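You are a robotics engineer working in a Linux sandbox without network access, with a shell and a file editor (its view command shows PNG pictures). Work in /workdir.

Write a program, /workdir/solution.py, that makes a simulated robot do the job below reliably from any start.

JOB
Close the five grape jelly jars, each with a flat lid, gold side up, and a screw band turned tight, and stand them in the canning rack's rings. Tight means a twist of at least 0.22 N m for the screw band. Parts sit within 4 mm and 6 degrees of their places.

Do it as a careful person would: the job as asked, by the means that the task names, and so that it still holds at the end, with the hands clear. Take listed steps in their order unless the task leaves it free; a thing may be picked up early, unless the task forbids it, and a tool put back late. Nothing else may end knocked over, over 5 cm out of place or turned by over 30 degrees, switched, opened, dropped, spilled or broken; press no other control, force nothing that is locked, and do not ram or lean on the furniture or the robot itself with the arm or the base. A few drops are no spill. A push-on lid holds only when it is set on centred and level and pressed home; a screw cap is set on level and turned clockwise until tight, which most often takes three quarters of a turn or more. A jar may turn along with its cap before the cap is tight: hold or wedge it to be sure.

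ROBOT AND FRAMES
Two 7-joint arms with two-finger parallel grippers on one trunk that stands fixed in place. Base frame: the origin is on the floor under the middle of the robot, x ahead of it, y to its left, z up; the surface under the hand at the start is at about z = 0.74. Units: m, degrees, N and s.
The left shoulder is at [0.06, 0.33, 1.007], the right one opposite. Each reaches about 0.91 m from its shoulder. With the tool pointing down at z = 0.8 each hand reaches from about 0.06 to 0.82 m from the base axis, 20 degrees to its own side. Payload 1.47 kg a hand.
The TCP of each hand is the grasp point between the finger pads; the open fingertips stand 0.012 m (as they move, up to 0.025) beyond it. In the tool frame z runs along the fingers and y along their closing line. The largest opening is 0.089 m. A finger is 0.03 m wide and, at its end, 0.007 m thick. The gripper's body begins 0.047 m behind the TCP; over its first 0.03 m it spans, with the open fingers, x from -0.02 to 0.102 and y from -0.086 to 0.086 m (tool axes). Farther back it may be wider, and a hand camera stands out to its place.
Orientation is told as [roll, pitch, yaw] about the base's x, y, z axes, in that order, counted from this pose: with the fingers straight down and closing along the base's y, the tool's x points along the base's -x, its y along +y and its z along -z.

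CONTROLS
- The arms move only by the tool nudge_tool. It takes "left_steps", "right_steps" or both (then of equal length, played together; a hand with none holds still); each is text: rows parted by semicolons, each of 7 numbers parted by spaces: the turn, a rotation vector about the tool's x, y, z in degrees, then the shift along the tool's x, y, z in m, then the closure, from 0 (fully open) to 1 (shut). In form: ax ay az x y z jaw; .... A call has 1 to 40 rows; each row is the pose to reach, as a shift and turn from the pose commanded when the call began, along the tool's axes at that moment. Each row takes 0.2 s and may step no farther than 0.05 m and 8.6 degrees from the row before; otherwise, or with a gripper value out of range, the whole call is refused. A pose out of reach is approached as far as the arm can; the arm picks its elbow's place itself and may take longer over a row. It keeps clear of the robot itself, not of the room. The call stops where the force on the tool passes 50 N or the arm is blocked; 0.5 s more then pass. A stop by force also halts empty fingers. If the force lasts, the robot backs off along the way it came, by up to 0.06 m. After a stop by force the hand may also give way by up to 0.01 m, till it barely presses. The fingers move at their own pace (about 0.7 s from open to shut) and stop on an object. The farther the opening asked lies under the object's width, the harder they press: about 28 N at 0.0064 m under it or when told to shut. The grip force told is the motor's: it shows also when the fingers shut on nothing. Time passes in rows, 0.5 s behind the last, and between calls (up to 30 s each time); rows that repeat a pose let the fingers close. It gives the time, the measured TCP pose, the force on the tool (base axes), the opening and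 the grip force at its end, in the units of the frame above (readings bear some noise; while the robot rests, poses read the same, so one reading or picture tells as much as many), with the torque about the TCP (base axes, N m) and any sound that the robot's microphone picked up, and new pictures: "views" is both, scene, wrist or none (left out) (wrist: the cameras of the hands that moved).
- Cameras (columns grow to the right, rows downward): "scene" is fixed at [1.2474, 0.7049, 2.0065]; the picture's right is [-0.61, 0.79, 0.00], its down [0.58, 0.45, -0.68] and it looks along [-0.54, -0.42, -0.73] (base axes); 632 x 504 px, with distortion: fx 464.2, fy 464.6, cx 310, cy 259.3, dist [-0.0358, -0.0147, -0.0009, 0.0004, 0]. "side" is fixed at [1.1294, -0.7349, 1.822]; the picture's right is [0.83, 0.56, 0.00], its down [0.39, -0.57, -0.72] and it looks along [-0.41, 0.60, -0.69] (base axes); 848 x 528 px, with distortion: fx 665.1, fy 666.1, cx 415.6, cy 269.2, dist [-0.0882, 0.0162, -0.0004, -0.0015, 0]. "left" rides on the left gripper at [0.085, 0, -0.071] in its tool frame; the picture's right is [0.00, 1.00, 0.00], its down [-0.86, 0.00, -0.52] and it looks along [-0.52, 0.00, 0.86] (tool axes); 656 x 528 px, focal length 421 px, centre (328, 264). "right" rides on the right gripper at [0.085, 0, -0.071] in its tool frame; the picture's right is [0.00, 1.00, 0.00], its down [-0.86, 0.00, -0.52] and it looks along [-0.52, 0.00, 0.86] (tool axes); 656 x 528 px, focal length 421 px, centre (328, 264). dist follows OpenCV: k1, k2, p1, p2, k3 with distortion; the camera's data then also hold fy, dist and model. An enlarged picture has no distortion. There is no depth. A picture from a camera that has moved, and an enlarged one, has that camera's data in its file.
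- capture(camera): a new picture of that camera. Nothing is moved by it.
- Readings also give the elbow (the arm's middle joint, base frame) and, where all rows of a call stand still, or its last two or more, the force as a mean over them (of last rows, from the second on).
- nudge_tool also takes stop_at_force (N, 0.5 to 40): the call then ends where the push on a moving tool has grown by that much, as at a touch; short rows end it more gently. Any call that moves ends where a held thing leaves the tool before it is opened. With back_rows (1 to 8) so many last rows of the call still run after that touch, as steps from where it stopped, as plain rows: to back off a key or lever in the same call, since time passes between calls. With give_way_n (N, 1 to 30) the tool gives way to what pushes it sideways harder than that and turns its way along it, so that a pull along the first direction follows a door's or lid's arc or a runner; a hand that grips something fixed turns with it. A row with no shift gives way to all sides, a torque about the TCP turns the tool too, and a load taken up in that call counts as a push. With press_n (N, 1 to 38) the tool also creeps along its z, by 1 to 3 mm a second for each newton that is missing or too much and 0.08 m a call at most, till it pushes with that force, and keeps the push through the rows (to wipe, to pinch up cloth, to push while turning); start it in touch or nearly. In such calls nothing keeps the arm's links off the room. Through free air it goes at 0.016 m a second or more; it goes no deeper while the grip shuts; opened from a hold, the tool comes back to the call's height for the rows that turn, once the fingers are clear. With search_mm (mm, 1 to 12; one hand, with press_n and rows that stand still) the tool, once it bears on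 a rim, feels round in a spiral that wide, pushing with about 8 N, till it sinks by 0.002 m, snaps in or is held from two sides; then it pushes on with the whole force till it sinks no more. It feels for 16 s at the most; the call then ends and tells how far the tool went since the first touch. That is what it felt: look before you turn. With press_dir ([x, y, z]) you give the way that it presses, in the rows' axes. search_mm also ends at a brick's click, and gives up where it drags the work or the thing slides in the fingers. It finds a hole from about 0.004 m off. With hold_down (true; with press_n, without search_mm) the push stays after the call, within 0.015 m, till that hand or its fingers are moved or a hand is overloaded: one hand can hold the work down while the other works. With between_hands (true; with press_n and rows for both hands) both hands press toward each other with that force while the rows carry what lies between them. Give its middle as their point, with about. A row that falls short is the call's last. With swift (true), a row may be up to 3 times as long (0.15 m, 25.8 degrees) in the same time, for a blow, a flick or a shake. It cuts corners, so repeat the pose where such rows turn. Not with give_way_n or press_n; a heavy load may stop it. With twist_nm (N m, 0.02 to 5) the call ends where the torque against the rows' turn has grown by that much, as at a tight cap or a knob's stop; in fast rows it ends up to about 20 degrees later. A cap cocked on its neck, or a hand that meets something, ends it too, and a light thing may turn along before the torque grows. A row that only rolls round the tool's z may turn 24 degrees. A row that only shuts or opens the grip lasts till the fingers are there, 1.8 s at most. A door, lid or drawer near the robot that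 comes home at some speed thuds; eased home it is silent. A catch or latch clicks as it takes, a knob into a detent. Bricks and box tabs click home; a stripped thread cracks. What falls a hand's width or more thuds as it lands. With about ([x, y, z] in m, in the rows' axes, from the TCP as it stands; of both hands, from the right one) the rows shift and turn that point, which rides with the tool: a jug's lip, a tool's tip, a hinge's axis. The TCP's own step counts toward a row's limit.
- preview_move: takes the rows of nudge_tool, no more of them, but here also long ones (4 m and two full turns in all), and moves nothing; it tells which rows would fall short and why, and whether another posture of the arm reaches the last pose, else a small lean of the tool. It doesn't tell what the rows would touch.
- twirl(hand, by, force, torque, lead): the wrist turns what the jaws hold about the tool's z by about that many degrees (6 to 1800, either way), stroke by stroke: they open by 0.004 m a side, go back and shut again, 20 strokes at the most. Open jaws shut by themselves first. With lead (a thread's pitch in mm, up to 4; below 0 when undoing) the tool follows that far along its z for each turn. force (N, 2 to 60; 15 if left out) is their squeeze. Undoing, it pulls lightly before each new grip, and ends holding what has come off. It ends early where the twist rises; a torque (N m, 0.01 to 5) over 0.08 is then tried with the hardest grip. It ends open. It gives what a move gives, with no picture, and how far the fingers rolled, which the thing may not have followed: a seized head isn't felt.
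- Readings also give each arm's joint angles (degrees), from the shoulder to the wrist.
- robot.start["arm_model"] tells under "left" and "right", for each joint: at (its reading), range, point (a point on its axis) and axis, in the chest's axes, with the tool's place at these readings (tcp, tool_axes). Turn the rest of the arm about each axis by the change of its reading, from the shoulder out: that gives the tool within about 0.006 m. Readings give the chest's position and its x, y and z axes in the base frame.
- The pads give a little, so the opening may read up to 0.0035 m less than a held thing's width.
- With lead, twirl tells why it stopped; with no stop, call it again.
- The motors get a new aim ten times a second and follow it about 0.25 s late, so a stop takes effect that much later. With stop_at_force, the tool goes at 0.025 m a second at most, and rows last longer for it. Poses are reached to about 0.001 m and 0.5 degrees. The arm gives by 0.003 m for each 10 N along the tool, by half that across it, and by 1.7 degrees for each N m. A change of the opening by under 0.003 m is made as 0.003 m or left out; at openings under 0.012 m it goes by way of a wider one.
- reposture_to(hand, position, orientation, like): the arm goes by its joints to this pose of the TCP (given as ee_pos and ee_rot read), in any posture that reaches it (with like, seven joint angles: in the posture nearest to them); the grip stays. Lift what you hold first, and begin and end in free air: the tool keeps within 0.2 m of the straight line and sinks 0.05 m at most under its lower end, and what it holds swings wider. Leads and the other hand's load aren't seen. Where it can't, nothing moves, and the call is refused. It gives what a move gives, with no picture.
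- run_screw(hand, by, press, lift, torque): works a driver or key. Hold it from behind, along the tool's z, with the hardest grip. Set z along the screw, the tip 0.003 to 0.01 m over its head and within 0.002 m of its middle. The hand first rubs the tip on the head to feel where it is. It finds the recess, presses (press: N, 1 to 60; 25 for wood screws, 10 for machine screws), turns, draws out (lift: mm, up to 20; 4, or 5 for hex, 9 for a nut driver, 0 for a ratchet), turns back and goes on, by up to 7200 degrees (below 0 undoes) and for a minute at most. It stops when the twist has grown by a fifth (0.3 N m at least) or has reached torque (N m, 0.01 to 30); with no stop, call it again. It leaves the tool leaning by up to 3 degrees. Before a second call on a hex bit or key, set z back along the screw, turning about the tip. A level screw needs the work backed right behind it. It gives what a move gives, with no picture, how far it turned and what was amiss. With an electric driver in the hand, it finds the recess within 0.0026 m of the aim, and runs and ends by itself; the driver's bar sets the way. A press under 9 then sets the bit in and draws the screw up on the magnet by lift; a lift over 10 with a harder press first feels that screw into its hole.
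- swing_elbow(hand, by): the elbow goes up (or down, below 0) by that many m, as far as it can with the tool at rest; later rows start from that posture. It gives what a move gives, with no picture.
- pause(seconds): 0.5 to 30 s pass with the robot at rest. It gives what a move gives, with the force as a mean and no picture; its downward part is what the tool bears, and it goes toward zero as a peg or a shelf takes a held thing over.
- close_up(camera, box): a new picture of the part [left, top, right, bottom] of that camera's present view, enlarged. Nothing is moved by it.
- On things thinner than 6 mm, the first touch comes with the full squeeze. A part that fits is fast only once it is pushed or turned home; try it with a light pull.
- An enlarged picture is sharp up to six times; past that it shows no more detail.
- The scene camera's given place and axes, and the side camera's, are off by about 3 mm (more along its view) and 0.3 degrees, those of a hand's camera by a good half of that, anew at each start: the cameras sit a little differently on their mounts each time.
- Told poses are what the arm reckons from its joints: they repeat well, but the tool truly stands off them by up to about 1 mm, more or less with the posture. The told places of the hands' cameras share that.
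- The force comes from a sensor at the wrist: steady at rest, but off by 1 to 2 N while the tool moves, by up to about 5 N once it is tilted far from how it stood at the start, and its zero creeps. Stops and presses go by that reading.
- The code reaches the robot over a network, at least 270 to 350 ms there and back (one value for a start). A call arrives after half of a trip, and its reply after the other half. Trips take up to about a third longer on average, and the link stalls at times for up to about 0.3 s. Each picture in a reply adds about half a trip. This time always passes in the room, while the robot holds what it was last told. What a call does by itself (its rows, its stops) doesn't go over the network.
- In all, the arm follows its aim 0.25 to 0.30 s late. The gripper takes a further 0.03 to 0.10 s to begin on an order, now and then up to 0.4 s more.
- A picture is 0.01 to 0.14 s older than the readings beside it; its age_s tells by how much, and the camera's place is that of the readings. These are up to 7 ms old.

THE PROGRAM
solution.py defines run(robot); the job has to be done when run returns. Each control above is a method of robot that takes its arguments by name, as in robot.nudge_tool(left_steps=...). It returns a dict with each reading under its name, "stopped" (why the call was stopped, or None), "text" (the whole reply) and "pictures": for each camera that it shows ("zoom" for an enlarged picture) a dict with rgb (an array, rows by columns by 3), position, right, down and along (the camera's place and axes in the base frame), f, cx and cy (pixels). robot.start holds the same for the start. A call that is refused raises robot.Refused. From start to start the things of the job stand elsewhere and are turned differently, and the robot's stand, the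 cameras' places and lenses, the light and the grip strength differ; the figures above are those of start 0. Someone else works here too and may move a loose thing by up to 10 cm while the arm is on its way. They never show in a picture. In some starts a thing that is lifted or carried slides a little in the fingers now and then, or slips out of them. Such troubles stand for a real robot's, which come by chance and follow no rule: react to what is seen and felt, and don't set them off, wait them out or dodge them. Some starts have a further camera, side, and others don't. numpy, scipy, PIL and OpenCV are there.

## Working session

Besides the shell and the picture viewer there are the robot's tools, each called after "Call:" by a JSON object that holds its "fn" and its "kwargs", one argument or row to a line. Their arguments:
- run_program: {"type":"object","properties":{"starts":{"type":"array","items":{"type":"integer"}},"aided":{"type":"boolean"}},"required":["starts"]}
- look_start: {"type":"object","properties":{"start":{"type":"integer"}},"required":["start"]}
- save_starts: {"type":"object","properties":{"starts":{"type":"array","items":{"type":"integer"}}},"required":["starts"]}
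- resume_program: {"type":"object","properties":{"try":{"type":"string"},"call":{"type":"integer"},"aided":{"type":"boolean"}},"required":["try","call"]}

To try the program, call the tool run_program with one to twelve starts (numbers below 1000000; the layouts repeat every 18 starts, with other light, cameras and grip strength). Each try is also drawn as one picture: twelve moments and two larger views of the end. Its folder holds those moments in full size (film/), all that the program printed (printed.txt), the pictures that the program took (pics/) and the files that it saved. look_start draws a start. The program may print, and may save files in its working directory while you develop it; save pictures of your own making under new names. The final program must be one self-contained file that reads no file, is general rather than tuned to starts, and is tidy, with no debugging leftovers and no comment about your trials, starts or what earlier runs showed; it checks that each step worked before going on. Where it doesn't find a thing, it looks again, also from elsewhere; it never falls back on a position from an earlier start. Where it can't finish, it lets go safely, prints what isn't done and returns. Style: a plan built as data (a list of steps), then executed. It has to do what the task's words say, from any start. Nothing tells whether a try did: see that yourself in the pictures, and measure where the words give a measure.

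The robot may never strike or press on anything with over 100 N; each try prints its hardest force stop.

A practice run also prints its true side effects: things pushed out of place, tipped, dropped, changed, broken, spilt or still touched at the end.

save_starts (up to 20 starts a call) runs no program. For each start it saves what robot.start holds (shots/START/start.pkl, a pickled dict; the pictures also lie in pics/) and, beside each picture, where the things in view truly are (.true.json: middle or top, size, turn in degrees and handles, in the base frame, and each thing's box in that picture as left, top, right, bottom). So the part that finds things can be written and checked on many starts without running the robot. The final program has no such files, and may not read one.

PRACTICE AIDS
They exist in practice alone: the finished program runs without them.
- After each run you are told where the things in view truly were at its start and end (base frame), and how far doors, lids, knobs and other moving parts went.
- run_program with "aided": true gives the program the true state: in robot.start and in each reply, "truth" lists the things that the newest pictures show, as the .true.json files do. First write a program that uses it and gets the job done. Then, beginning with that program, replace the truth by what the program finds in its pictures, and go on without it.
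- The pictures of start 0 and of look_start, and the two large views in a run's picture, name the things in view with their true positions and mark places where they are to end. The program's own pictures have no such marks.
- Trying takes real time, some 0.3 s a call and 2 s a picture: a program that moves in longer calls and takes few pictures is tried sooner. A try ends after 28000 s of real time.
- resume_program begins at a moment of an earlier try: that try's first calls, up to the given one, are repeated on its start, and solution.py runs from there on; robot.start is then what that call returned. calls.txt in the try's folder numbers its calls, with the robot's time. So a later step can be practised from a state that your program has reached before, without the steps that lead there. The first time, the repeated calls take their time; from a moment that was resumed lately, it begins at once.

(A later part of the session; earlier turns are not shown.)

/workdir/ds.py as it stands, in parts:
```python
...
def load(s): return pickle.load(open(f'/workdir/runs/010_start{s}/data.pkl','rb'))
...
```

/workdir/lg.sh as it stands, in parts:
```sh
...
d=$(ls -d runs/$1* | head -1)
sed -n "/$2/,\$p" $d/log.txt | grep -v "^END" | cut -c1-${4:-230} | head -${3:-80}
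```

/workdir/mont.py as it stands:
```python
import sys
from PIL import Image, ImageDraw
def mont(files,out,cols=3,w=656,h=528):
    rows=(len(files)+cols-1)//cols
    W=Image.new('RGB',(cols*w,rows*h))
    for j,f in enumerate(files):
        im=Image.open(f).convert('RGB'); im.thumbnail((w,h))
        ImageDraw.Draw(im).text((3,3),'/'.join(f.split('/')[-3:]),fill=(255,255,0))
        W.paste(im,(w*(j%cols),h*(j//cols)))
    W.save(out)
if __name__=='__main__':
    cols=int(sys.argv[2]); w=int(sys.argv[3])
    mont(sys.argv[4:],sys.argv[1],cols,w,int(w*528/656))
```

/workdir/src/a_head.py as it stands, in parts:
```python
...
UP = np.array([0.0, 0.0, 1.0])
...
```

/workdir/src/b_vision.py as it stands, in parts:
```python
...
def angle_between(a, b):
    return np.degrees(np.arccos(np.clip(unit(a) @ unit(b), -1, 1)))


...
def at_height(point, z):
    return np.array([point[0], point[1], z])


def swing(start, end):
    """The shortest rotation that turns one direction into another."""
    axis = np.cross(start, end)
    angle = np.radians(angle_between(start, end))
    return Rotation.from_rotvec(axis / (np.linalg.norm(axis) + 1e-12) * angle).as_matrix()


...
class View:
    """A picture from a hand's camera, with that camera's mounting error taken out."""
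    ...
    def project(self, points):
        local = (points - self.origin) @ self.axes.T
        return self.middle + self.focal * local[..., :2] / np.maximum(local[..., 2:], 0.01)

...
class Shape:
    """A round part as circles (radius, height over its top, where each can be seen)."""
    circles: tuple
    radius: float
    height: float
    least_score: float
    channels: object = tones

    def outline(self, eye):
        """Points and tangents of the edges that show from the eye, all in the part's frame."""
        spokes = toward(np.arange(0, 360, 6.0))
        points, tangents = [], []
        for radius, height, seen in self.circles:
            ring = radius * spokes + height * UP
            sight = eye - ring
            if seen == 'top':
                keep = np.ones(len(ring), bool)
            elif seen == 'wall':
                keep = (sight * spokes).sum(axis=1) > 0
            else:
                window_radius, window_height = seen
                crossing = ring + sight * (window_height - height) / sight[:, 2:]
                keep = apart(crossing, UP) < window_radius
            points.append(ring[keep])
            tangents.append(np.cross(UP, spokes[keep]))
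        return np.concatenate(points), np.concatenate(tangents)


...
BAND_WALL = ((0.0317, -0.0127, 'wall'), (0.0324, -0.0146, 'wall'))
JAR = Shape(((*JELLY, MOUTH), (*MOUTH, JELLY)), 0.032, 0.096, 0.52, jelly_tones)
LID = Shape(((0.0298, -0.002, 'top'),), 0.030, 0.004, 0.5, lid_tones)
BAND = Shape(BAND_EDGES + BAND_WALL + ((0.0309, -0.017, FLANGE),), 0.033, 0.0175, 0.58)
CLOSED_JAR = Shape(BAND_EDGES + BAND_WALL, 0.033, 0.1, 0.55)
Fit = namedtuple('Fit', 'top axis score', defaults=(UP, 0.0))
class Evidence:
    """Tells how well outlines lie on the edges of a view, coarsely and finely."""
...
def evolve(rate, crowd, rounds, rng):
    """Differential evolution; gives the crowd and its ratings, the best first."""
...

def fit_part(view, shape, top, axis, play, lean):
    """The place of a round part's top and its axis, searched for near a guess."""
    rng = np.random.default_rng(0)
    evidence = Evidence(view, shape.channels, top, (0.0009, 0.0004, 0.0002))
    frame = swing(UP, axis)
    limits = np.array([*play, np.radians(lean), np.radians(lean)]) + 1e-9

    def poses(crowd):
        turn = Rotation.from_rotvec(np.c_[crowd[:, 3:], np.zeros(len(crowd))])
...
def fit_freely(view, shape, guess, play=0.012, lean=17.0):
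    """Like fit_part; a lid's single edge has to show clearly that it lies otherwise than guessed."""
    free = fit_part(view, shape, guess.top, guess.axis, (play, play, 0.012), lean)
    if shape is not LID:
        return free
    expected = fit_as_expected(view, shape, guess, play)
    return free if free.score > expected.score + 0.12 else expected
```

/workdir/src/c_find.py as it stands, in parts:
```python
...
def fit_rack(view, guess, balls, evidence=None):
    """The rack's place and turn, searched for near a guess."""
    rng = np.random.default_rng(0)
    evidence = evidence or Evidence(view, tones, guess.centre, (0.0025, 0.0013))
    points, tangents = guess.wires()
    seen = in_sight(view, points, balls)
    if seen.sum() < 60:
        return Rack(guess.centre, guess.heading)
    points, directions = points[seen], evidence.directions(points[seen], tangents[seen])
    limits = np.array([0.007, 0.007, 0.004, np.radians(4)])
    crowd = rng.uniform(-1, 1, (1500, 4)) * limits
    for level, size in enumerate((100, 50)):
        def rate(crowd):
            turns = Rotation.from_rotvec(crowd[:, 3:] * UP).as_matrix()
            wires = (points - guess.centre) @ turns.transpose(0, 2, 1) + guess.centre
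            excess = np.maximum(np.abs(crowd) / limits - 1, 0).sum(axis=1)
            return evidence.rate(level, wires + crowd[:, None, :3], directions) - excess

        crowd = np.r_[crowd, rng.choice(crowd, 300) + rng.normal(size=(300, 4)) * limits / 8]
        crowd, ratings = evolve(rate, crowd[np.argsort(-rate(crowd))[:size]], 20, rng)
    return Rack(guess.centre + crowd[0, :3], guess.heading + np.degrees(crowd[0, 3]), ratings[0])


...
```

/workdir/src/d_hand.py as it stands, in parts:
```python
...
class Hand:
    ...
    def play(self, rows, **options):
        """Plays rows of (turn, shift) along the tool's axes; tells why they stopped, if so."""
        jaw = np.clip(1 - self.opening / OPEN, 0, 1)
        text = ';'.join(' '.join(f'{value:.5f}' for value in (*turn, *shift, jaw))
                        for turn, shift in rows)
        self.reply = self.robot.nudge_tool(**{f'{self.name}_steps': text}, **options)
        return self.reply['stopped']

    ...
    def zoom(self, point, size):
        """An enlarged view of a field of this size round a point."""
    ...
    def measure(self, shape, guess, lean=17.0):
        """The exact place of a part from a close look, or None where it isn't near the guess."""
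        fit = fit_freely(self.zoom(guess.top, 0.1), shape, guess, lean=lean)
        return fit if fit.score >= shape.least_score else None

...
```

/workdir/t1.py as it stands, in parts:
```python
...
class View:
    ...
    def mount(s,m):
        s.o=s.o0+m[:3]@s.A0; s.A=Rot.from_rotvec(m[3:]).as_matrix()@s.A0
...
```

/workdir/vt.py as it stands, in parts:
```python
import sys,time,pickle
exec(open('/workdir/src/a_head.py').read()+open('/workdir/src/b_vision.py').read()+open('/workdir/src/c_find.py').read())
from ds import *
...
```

View /workdir/v/a.png

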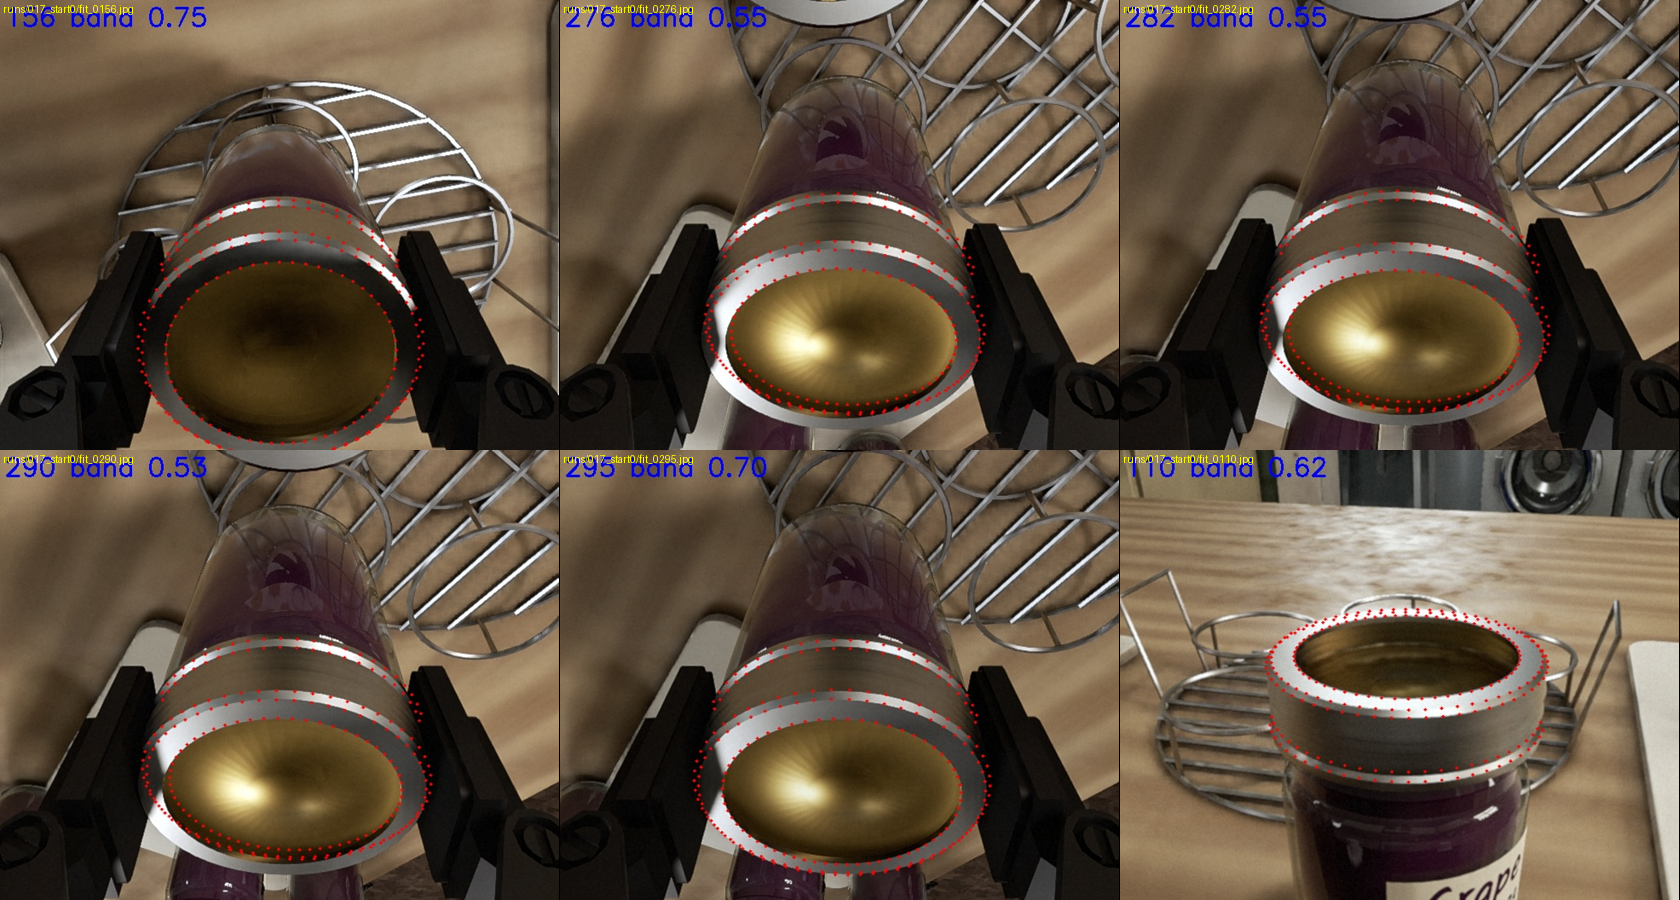

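```bash
cd /workdir && ls runs/017*/pics | head -4; ls runs/017*/pics | wc -l; python3 - <<'E'
p='/workdir/src/b_vision.py'; s=open(p).read()
old=s[s.index("def fit_part("):]
new='''def search(evidence, shape, guess, play, lean, rng):
    """The place of a round part's top and its axis, this near a guess (m across, along; degrees)."""
    frame = swing(UP, guess.axis)
    limits = np.array([play[0], play[0], play[1], np.radians(lean), np.radians(lean)])

    def poses(crowd):
        turn = Rotation.from_rotvec(np.c_[crowd[:, 3:], np.zeros(len(crowd))])
        return guess.top + crowd[:, :3] @ frame.T, frame @ turn.as_matrix()

    crowd = rng.uniform(-1, 1, (3000, 5)) * limits
    best = np.zeros((1, 5))
    for level, size in enumerate((200, 120, 60)):
        (centre,), (turn,) = poses(best)
        points, tangents = shape.outline((evidence.view.origin - centre) @ turn)
        directions = evidence.directions(centre + points @ turn.T, tangents @ turn.T)

        def rate(crowd):
            centres, turns = poses(crowd)
            outlines = centres[:, None] + points @ turns.transpose(0, 2, 1)
            excess = np.maximum(np.abs(crowd) / limits - 1, 0).sum(axis=1)
            leaning = np.linalg.norm(crowd[:, 3:], axis=1)
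            return evidence.rate(level, outlines, directions) - excess - 0.08 * leaning

        if level:
            jitter = rng.normal(size=(1000, 5)) * np.minimum(limits, [5e-4, 5e-4, 1e-3, .03, .03])
            crowd = np.r_[crowd, rng.choice(crowd, 1000) + jitter / level]
        crowd, ratings = evolve(rate, crowd[np.argsort(-rate(crowd))[:size]], 22, rng)
        best = crowd[:1]
    (centre,), (turn,) = poses(best)
    return Fit(centre, turn[:, 2], ratings[0])


def fit_part(view, shape, guess, lean=17.0):
    """A round part's place near a guess. Without a lean, its height and axis are taken as known."""
    rng = np.random.default_rng(0)
    evidence = Evidence(view, shape.channels, guess.top, (0.0009, 0.0004, 0.0002))

    def best_of(*ranges):
        fits = [search(evidence, shape, guess, *limits, rng) for limits in ranges]
        return max(fits, key=lambda fit: fit.score)

    expected = best_of(((0.003, 0.003), 1.0), ((0.012, 0.003), 1.0))
    if not lean:
        return expected
    free = best_of(((0.004, 0.004), 5.0), *[((0.012, 0.012), lean)] * 3)
    return free if free.score > expected.score + shape.doubt else expected
'''
s=s.replace(old,new)
s=s.replace("    channels: object = tones\n","    doubt: float = 0.0\n    channels: object = tones\n")
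s=s.replace("0.52, jelly_tones","0.52, 0.0, jelly_tones").replace("0.5, lid_tones","0.5, 0.12, lid_tones")
open(p,'w').write(s)
p='/workdir/src/d_hand.py'; s=open(p).read()
s=s.replace("fit_freely(self.zoom(guess.top, 0.1), shape, guess, lean=lean)","fit_part(self.zoom(guess.top, 0.1), shape, guess, lean)")
open(p,'w').write(s)
E
cat > t20.py <<'E'
import json,glob,re,time,sys
exec(''.join(open(f'/workdir/src/{n}.py').read() for n in ('a_head','b_vision','c_find')))
from PIL import Image
d=glob.glob('/workdir/runs/017*')[0]
print(sorted(glob.glob(d+'/pics/27*')))
print(open(sorted(glob.glob(d+'/pics/27*.json'))[0]).read()[:400])
E
python3 t20.py
```

```text
000_left.json
000_left.png
000_right.json
000_right.png
282
['/workdir/runs/017_start0/pics/271_zoom.json', '/workdir/runs/017_start0/pics/271_zoom.png', '/workdir/runs/017_start0/pics/275_zoom.json', '/workdir/runs/017_start0/pics/275_zoom.png']
{"position": [0.3348, 0.0904, 0.899], "right": [0.2096, -0.9778, 0.0019], "down": [-0.6033, -0.1308, -0.7867], "along": [0.7695, 0.1638, -0.6174], "f": 784.2, "cx": 324.3, "cy": 492.0, "age_s": 0.097}
```

```bash
cd /workdir && ls runs/017*/pics | grep png | tr '\n' ' ' | cut -c1-900; echo; grep -c "capture\|close_up" runs/017*/calls.txt; df -h /workdir | tail -1; du -sh runs
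```

```text
000_left.png 000_right.png 000_scene.png 000_side.png 005_right.png 009_left.png 011_left.png 016_zoom.png 018_zoom.png 021_zoom.png 023_zoom.png 026_zoom.png 028_zoom.png 034_zoom.png 036_zoom.png 039_zoom.png 041_zoom.png 044_zoom.png 046_zoom.png 052_left.png 054_left.png 057_zoom.png 069_zoom.png 074_right.png 076_zoom.png 084_zoom.png 085_zoom.png 095_zoom.png 107_zoom.png 112_right.png 114_zoom.png 122_zoom.png 123_zoom.png 131_zoom.png 137_zoom.png 141_zoom.png 168_zoom.png 179_left.png 181_zoom.png 188_left.png 189_zoom.png 194_zoom.png 199_left.png 201_left.png 203_zoom.png 213_zoom.png 218_right.png 220_zoom.png 226_zoom.png 227_zoom.png 234_zoom.png 245_zoom.png 249_right.png 251_zoom.png 258_zoom.png 259_zoom.png 265_zoom.png 271_zoom.png 275_zoom.png 299_zoom.png 310_left.png 312_zoom.png 318_left.png 319_zoom.png 325_left.png 326_zoom.png 333_left.png 334_zoom.png 338_left.

137
/dev/vda        252G  2.2G   79G   3% /
626M	runs
```

```bash
cd /workdir && cat > rp.py <<'E'
import json,glob,re,time,sys
exec(''.join(open(f'/workdir/src/{n}.py').read() for n in ('a_head','b_vision','c_find')))
from PIL import Image
np.set_printoptions(suppress=True,linewidth=200)
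class Run:
    def __init__(s,pre):
        s.d=d=glob.glob(f'/workdir/runs/{pre}*')[0]
        calls=[int(l.split()[0]) for l in open(d+'/calls.txt') if 'capture' in l or 'close_up' in l]
        pics=sorted([p for p in glob.glob(d+'/pics/*.png') if '/000_' not in p],key=lambda p:int(p.split('/')[-1].split('_')[0]))
        s.pic=dict(zip(calls,pics)); s.log=open(d+'/log.txt').read().split('\n')
        s.fits=[]; s.mount={'l':np.zeros(6),'r':np.zeros(6)}; s.hand={}; s.mounts={}; h='r'
        num=lambda t:np.array([float(x) for x in t.split()])
        for l in s.log:
            m=re.match(r'(\d+) \w+ ([lr]) ',l)
            if m:
                h=m[2]
                for k in range(1,4): s.hand[int(m[1])+k]=h; s.mounts[int(m[1])+k]=s.mount[h]
            m=re.match(r' +mount \[(.*?)\] \[(.*?)\]',l)
            if m: s.mount[h]=np.r_[num(m[1])/1e3,np.radians(num(m[2]))]
            m=re.match(r' +(fit|lvl) (\d+) (\w+) \[(.*?)\] tilt (\S+) score (\S+) moved \[(.*?)\](?: ERR \[(.*?)\] (\S+))?',l)
            if m: s.fits.append(dict(kind=m[1],n=int(m[2]),name=m[3],top=num(m[4]),tilt=float(m[5]),score=float(m[6]),guess=num(m[4])-num(m[7])/1e3,err=num(m[8]) if m[8] else None))
    def view(s,n):
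        p=s.pic[n]; j=json.load(open(p[:-4]+'.json')); j['rgb']=np.array(Image.open(p).convert('RGB'))
        return View(j,s.mounts[n])
def draw(view,shape,f,text=''):
    im=view.rgb.astype(np.uint8).copy(); T=swing(UP,f.axis); P,_=shape.outline((view.origin-f.top)@T)
    for p in view.project(f.top+P@T.T): cv2.circle(im,tuple(int(v) for v in np.rint(np.clip(p,-999,1999)*16)),20,(255,0,0),-1,cv2.LINE_AA,4)
    cv2.putText(im,text,(5,60),0,1,(0,255,255),2); return im
E
cat > t20.py <<'E'
from rp import *
R=Run('017')
for f in R.fits:
    if f['n'] in (156,276,282,290,295,421,547,676,110,231):
        t=time.time(); g=fit_part(R.view(f['n']),CLOSED_JAR,Fit(f['guess']))
        print(f['n'],f['score'],f['tilt'],'->',round(g.score,2),angle_between(g.axis,UP).round(1),((g.top-f['guess'])*1e3).round(1),round(time.time()-t,2))
E
python3 t20.py
```

```text
110 0.62 0.0 -> 0.62 0.0 [-0.2 -0.3 -0.5] 1.18
156 0.75 0.1 -> 0.75 0.1 [-0.   0.2  0.1] 1.11
231 0.6 0.3 -> 0.62 0.1 [ 0.2 -0.2 -0.6] 1.19
276 0.55 4.0 -> 0.77 0.2 [0.2 0.3 0.6] 1.14
282 0.55 2.2 -> 0.67 1.1 [ 0.9 -0.3  2. ] 1.11
290 0.53 0.3 -> 0.53 0.4 [-0.5 -0.  -0.2] 1.15
295 0.7 4.1 -> 0.54 1.0 [-0.3  0.1 -0.5] 1.13
421 0.51 4.0 -> 0.75 0.2 [ 0.2  0.6 -0.2] 1.17
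547 0.76 0.5 -> 0.76 0.5 [ 0.2  0.3 -0.6] 1.13
676 0.52 4.4 -> 0.77 0.2 [ 0.3  0.8 -0.2] 1.17
```

```bash
cd /workdir && cat > t21.py <<'E'
from rp import *
R=Run('017')
for n in (276,290,295,421):
    f=[f for f in R.fits if f['n']==n][0]; v=R.view(n)
    for widths in [(0.0009,0.0004,0.0002),(0.0005,0.0003,0.0002),(0.0003,0.0003,0.0002),(0.0015,0.0005,0.0002)]:
        ev=Evidence(v,tones,f['guess'],widths); out=[]
        for seed in range(8):
            g=search(ev,CLOSED_JAR,Fit(f['guess']),(0.006,0.006) if seed<4 else (0.012,0.012),8 if seed<4 else 17,np.random.default_rng(seed)); out.append(round(float(g.score),2))
        print(n,widths,out)
E
python3 t21.py
```

```text
276 (0.0009, 0.0004, 0.0002) [0.76, 0.55, 0.54, 0.54, 0.55, 0.55, 0.55, 0.55]
276 (0.0005, 0.0003, 0.0002) [0.77, 0.77, 0.55, 0.76, 0.55, 0.55, 0.55, 0.55]
276 (0.0003, 0.0003, 0.0002) [0.77, 0.77, 0.77, 0.55, 0.55, 0.55, 0.55, 0.55]
276 (0.0015, 0.0005, 0.0002) [0.55, 0.52, 0.53, 0.55, 0.55, 0.55, 0.55, 0.55]
290 (0.0009, 0.0004, 0.0002) [0.53, 0.53, 0.44, 0.44, 0.53, 0.44, 0.44, 0.53]
290 (0.0005, 0.0003, 0.0002) [0.72, 0.53, 0.53, 0.53, 0.53, 0.53, 0.53, 0.53]
290 (0.0003, 0.0003, 0.0002) [0.73, 0.73, 0.73, 0.53, 0.53, 0.53, 0.53, 0.53]
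290 (0.0015, 0.0005, 0.0002) [0.53, 0.5, 0.45, 0.44, 0.53, 0.46, 0.45, 0.53]
295 (0.0009, 0.0004, 0.0002) [0.53, 0.53, 0.53, 0.53, 0.52, 0.53, 0.53, 0.53]
295 (0.0005, 0.0003, 0.0002) [0.53, 0.74, 0.7, 0.74, 0.74, 0.53, 0.53, 0.53]
295 (0.0003, 0.0003, 0.0002) [0.74, 0.74, 0.65, 0.67, 0.53, 0.53, 0.53, 0.53]
295 (0.0015, 0.0005, 0.0002) [0.53, 0.53, 0.53, 0.53, 0.53, 0.53, 0.53, 0.53]
421 (0.0009, 0.0004, 0.0002) [0.75, 0.75, 0.75, 0.75, 0.75, 0.75, 0.51, 0.75]
421 (0.0005, 0.0003, 0.0002) [0.75, 0.75, 0.75, 0.75, 0.72, 0.51, 0.51, 0.75]
421 (0.0003, 0.0003, 0.0002) [0.75, 0.75, 0.75, 0.75, 0.75, 0.51, 0.75, 0.51]
421 (0.0015, 0.0005, 0.0002) [0.75, 0.75, 0.75, 0.75, 0.75, 0.75, 0.75, 0.75]
```

```bash
cd /workdir && cat > t21.py <<'E'
from rp import *
import rp
R=Run('017')
def mk(kind,rounds0,mult):
    def evolve(rate,crowd,rounds,rng):
        first=len(crowd)==200
        ratings=rate(crowd); n=len(crowd)
        for r in range(rounds0 if first else rounds):
            a,b,c=rng.integers(n,size=(3,n)); st=rng.uniform(0.1,0.9,(n,1))
            if not first or kind=='lead':
                L=rng.choice(np.argsort(-ratings)[:n//5],n); tr=crowd+st*.78*(crowd[L]-crowd+crowd[a]-crowd[b])
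            elif kind=='self': tr=crowd+st**2*(crowd[a]-crowd[b])
            elif kind=='rand': tr=crowd[c]+st*(crowd[a]-crowd[b])
            elif kind=='mix':
                L=rng.choice(np.argsort(-ratings)[:n//5],n); w=(r/rounds0)**3
                tr=crowd+st**2*(crowd[a]-crowd[b])+w*st*(crowd[L]-crowd)
            t=rate(tr); crowd=np.where((t>ratings)[:,None],tr,crowd); ratings=np.maximum(t,ratings)
        o=np.argsort(-ratings); return crowd[o],ratings[o]
    return evolve
for widths in [(0.0009,0.0004,0.0002),(0.0005,0.0003,0.0002),(0.00035,0.0003,0.0002)]:
  evs={}
  for n in (276,290,295,421):
    f=[f for f in R.fits if f['n']==n][0]; evs[n]=(f,Evidence(R.view(n),tones,f['guess'],widths))
  for kind,r0 in [('self',120),('rand',80),('mix',120)]:
    rp.evolve=mk(kind,r0,1); t=time.time(); res=[]
    for n,(f,ev) in evs.items():
        res.append([sum(search(ev,CLOSED_JAR,Fit(f['guess']),p,l,np.random.default_rng(seed)).score>0.66 for seed in range(4)) for p,l in (((0.005,0.005),7),((0.012,0.012),17))])
    print(widths,kind,str(res).replace('np.int64',''),round((time.time()-t)/32,2))
E
python3 t21.py
```

```text
(0.0009, 0.0004, 0.0002) self [[(4), (3)], [(4), (4)], [(4), (3)], [(4), (4)]] 0.41
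(0.0009, 0.0004, 0.0002) rand [[(1), (1)], [(0), (0)], [(2), (0)], [(4), (3)]] 0.34
(0.0009, 0.0004, 0.0002) mix [[(4), (2)], [(2), (0)], [(4), (2)], [(4), (4)]] 0.46
(0.0005, 0.0003, 0.0002) self [[(4), (4)], [(4), (3)], [(4), (3)], [(4), (4)]] 0.44
(0.0005, 0.0003, 0.0002) rand [[(4), (3)], [(4), (3)], [(4), (2)], [(4), (4)]] 0.3
(0.0005, 0.0003, 0.0002) mix [[(4), (2)], [(4), (2)], [(4), (0)], [(4), (4)]] 0.41
(0.00035, 0.0003, 0.0002) self [[(4), (3)], [(4), (1)], [(4), (1)], [(4), (4)]] 0.44
(0.00035, 0.0003, 0.0002) rand [[(4), (3)], [(4), (2)], [(4), (3)], [(4), (4)]] 0.32
(0.00035, 0.0003, 0.0002) mix [[(4), (3)], [(4), (2)], [(4), (2)], [(4), (4)]] 0.42
```

```bash
cd /workdir && python3 - <<'E'
p='/workdir/src/b_vision.py'; s=open(p).read()
old=s[s.index("def evolve("):s.index("def search(")]
new='''def evolve(rate, crowd, rng, gather):
    """Differential evolution, which roams widely or gathers round the best; best ones first."""
    ratings = rate(crowd)
    for _ in range(22 if gather else 120):
        a, b = rng.integers(len(crowd), size=(2, len(crowd)))
        leaders = rng.choice(np.argsort(-ratings)[:len(crowd) // 5], len(crowd))
        stride = rng.uniform(0.1, 0.9, (len(crowd), 1)) ** 2
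        trials = crowd + stride * (crowd[a] - crowd[b] + gather * (crowd[leaders] - crowd))
        tried = rate(trials)
        crowd = np.where((tried > ratings)[:, None], trials, crowd)
        ratings = np.maximum(tried, ratings)
    order = np.argsort(-ratings)
    return crowd[order], ratings[order]


'''
s=s.replace(old,new)
s=s.replace("[:size]], 22, rng)","[:size]], rng, level > 0)")
s=s.replace("(0.0009, 0.0004, 0.0002))","(0.0007, 0.0004, 0.0002))")
old=s[s.index("    def best_of("):]
new='''    expected = search(evidence, shape, guess, (0.012, 0.003), 1.0, rng)
    if not lean:
        return expected
    near = search(evidence, shape, guess, (0.005, 0.005), 7.0, rng)
    wide = search(evidence, shape, guess, (0.012, 0.012), lean, rng)
    free = max(near, wide, key=lambda fit: fit.score)
    return free if free.score > expected.score + shape.doubt else expected
'''
s=s.replace(old,new)
s=s.replace("BAND = Shape(","LIDDED_JAR = Shape(LID.circles, 0.032, 0.098, 0.5, 0.12, lid_tones)\nBAND = Shape(")
open(p,'w').write(s)
p='/workdir/src/c_find.py'; s=open(p).read()
s=s.replace("[:size]], 20, rng)","[:size]], rng, True)")
open(p,'w').write(s)
E
cat > t20.py <<'E'
from rp import *
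R=Run('017'); seen=set(); held=(156,276,282,290,295,421,547,676)
rows=[]
for f in R.fits:
    if f['n'] in seen or f['n']>430: continue
    seen.add(f['n'])
    sh={'jar':JAR,'lid':LID,'band':CLOSED_JAR if f['top'][2]>.82 and f['n'] not in (97,219,362) else BAND}[f['name']]
    t=time.time(); g=fit_part(R.view(f['n']),sh,Fit(f['guess']),0 if f['kind']=='lvl' else 17)
    d=np.abs(g.top-f['top']).max()*1e3
    if d>0.6 or abs(g.score-f['score'])>0.03: print(f['n'],f['name'],f['score'],f['tilt'],'->',round(g.score,2),angle_between(g.axis,UP).round(1),((g.top-f['top'])*1e3).round(1),round(time.time()-t,2))
print('cross tests: open jar, lidded, band loose, band tight')
for n in (55,178,75,85,207,105,114,137,149):
    f=[f for f in R.fits if f['n']==n][0]; v=R.view(n); top=at_height(f['top'],0.836)
    print(n,f['name'],[(round(float(g.score),2),round(float(g.top[2]),3)) for g in (fit_part(v,sh,Fit(top+h*UP),30) for sh,h in ((CLOSED_JAR,.01),(BAND,.01),(LID,.002),(JAR,0)))])
E
python3 t20.py
```

```text
65 lid 0.61 0.6 -> 0.68 1.1 [-0.3  8.1  5.5] 0.49
276 band 0.55 4.0 -> 0.77 0.2 [ 0.8 -0.6  2.7] 1.27
282 band 0.55 2.2 -> 0.75 1.9 [ 0.8 -0.5  2.3] 1.3
290 band 0.53 0.3 -> 0.73 3.9 [ 1.2 -0.9  2.8] 1.25
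295 band 0.7 4.1 -> 0.74 3.9 [ 0.1 -0.4  0.2] 1.25
421 band 0.51 4.0 -> 0.75 0.2 [-0.5 -1.2  3.1] 1.36
cross tests: open jar, lidded, band loose, band tightTraceback (most recent call last):
  File "/workdir/t20.py", line 13, in <module>
    f=[f for f in R.fits if f['n']==n][0]; v=R.view(n); top=at_height(f['top'],0.836)
      ~~~~~~~~~~~~~~~~~~~~~~~~~~~~~~~~^^^
IndexError: list index out of range
```

```bash
cd /workdir && grep "^   \(fit\|lvl\) 6[0-9] " runs/017*/log.txt; cat > t20.py <<'E'
from rp import *
R=Run('017')
print([f['n'] for f in R.fits if f['kind']=='fit'][12:34])
for n in (54,178,75,85,197,207,105,114,137,149):
    f=[f for f in R.fits if f['n']==n]
    if not f: continue
    f=f[0]; v=R.view(n); top=at_height(f['top'],0.836)
    print(n,f['name'],[(round(float(g.score),2),round(float(g.top[2]),3)) for g in (fit_part(v,sh,Fit(top+h*UP),30) for sh,h in ((CLOSED_JAR,.01),(BAND,.01),(LID,.002),(JAR,0)))])
E
python3 t20.py;  python3 mont.py v/a.png 2 560 runs/017*/fit_0065*.jpg
```

```text
   fit 65 lid [0.4839 0.0628 0.8917] tilt 0.6 score 0.61 moved [-1.4 -7.4 -5.8] ERR [-2.2 -8.2 -5.3] 0
   lvl 65 lid [0.4836 0.0707 0.8971] tilt 1.0 score 0.68 moved [-1.6  0.6 -0.4] ERR [-2.4 -0.3  0.1] 0
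   lvl 66 jar [0.4813 0.1186 0.8365] tilt 0.8 score 0.69 moved [-2.7 -0.3  0.5] ERR [-1.4  1.3  0.5] 0
[44, 53, 59, 65, 75, 85, 91, 97, 105, 110, 114, 137, 149, 156, 161, 169, 178, 184, 190, 197, 207, 213]
178 jar [(0.42, 0.834), (0.4, 0.834), (0.35, 0.835), (0.76, 0.836)]
75 lid [(0.45, 0.834), (0.44, 0.834), (0.7, 0.838), (0.33, 0.848)]
85 lid [(0.44, 0.835), (0.43, 0.834), (0.71, 0.839), (0.32, 0.848)]
197 lid [(0.44, 0.834), (0.42, 0.834), (0.68, 0.838), (0.31, 0.847)]
207 lid [(0.47, 0.834), (0.44, 0.834), (0.67, 0.838), (0.33, 0.848)]
105 band [(0.79, 0.846), (0.74, 0.846), (0.41, 0.84), (0.45, 0.848)]
114 band [(0.8, 0.845), (0.76, 0.845), (0.47, 0.841), (0.62, 0.848)]
137 band [(0.8, 0.839), (0.75, 0.839), (0.69, 0.847), (0.65, 0.842)]
149 band [(0.78, 0.839), (0.73, 0.838), (0.65, 0.847), (0.61, 0.842)]
```

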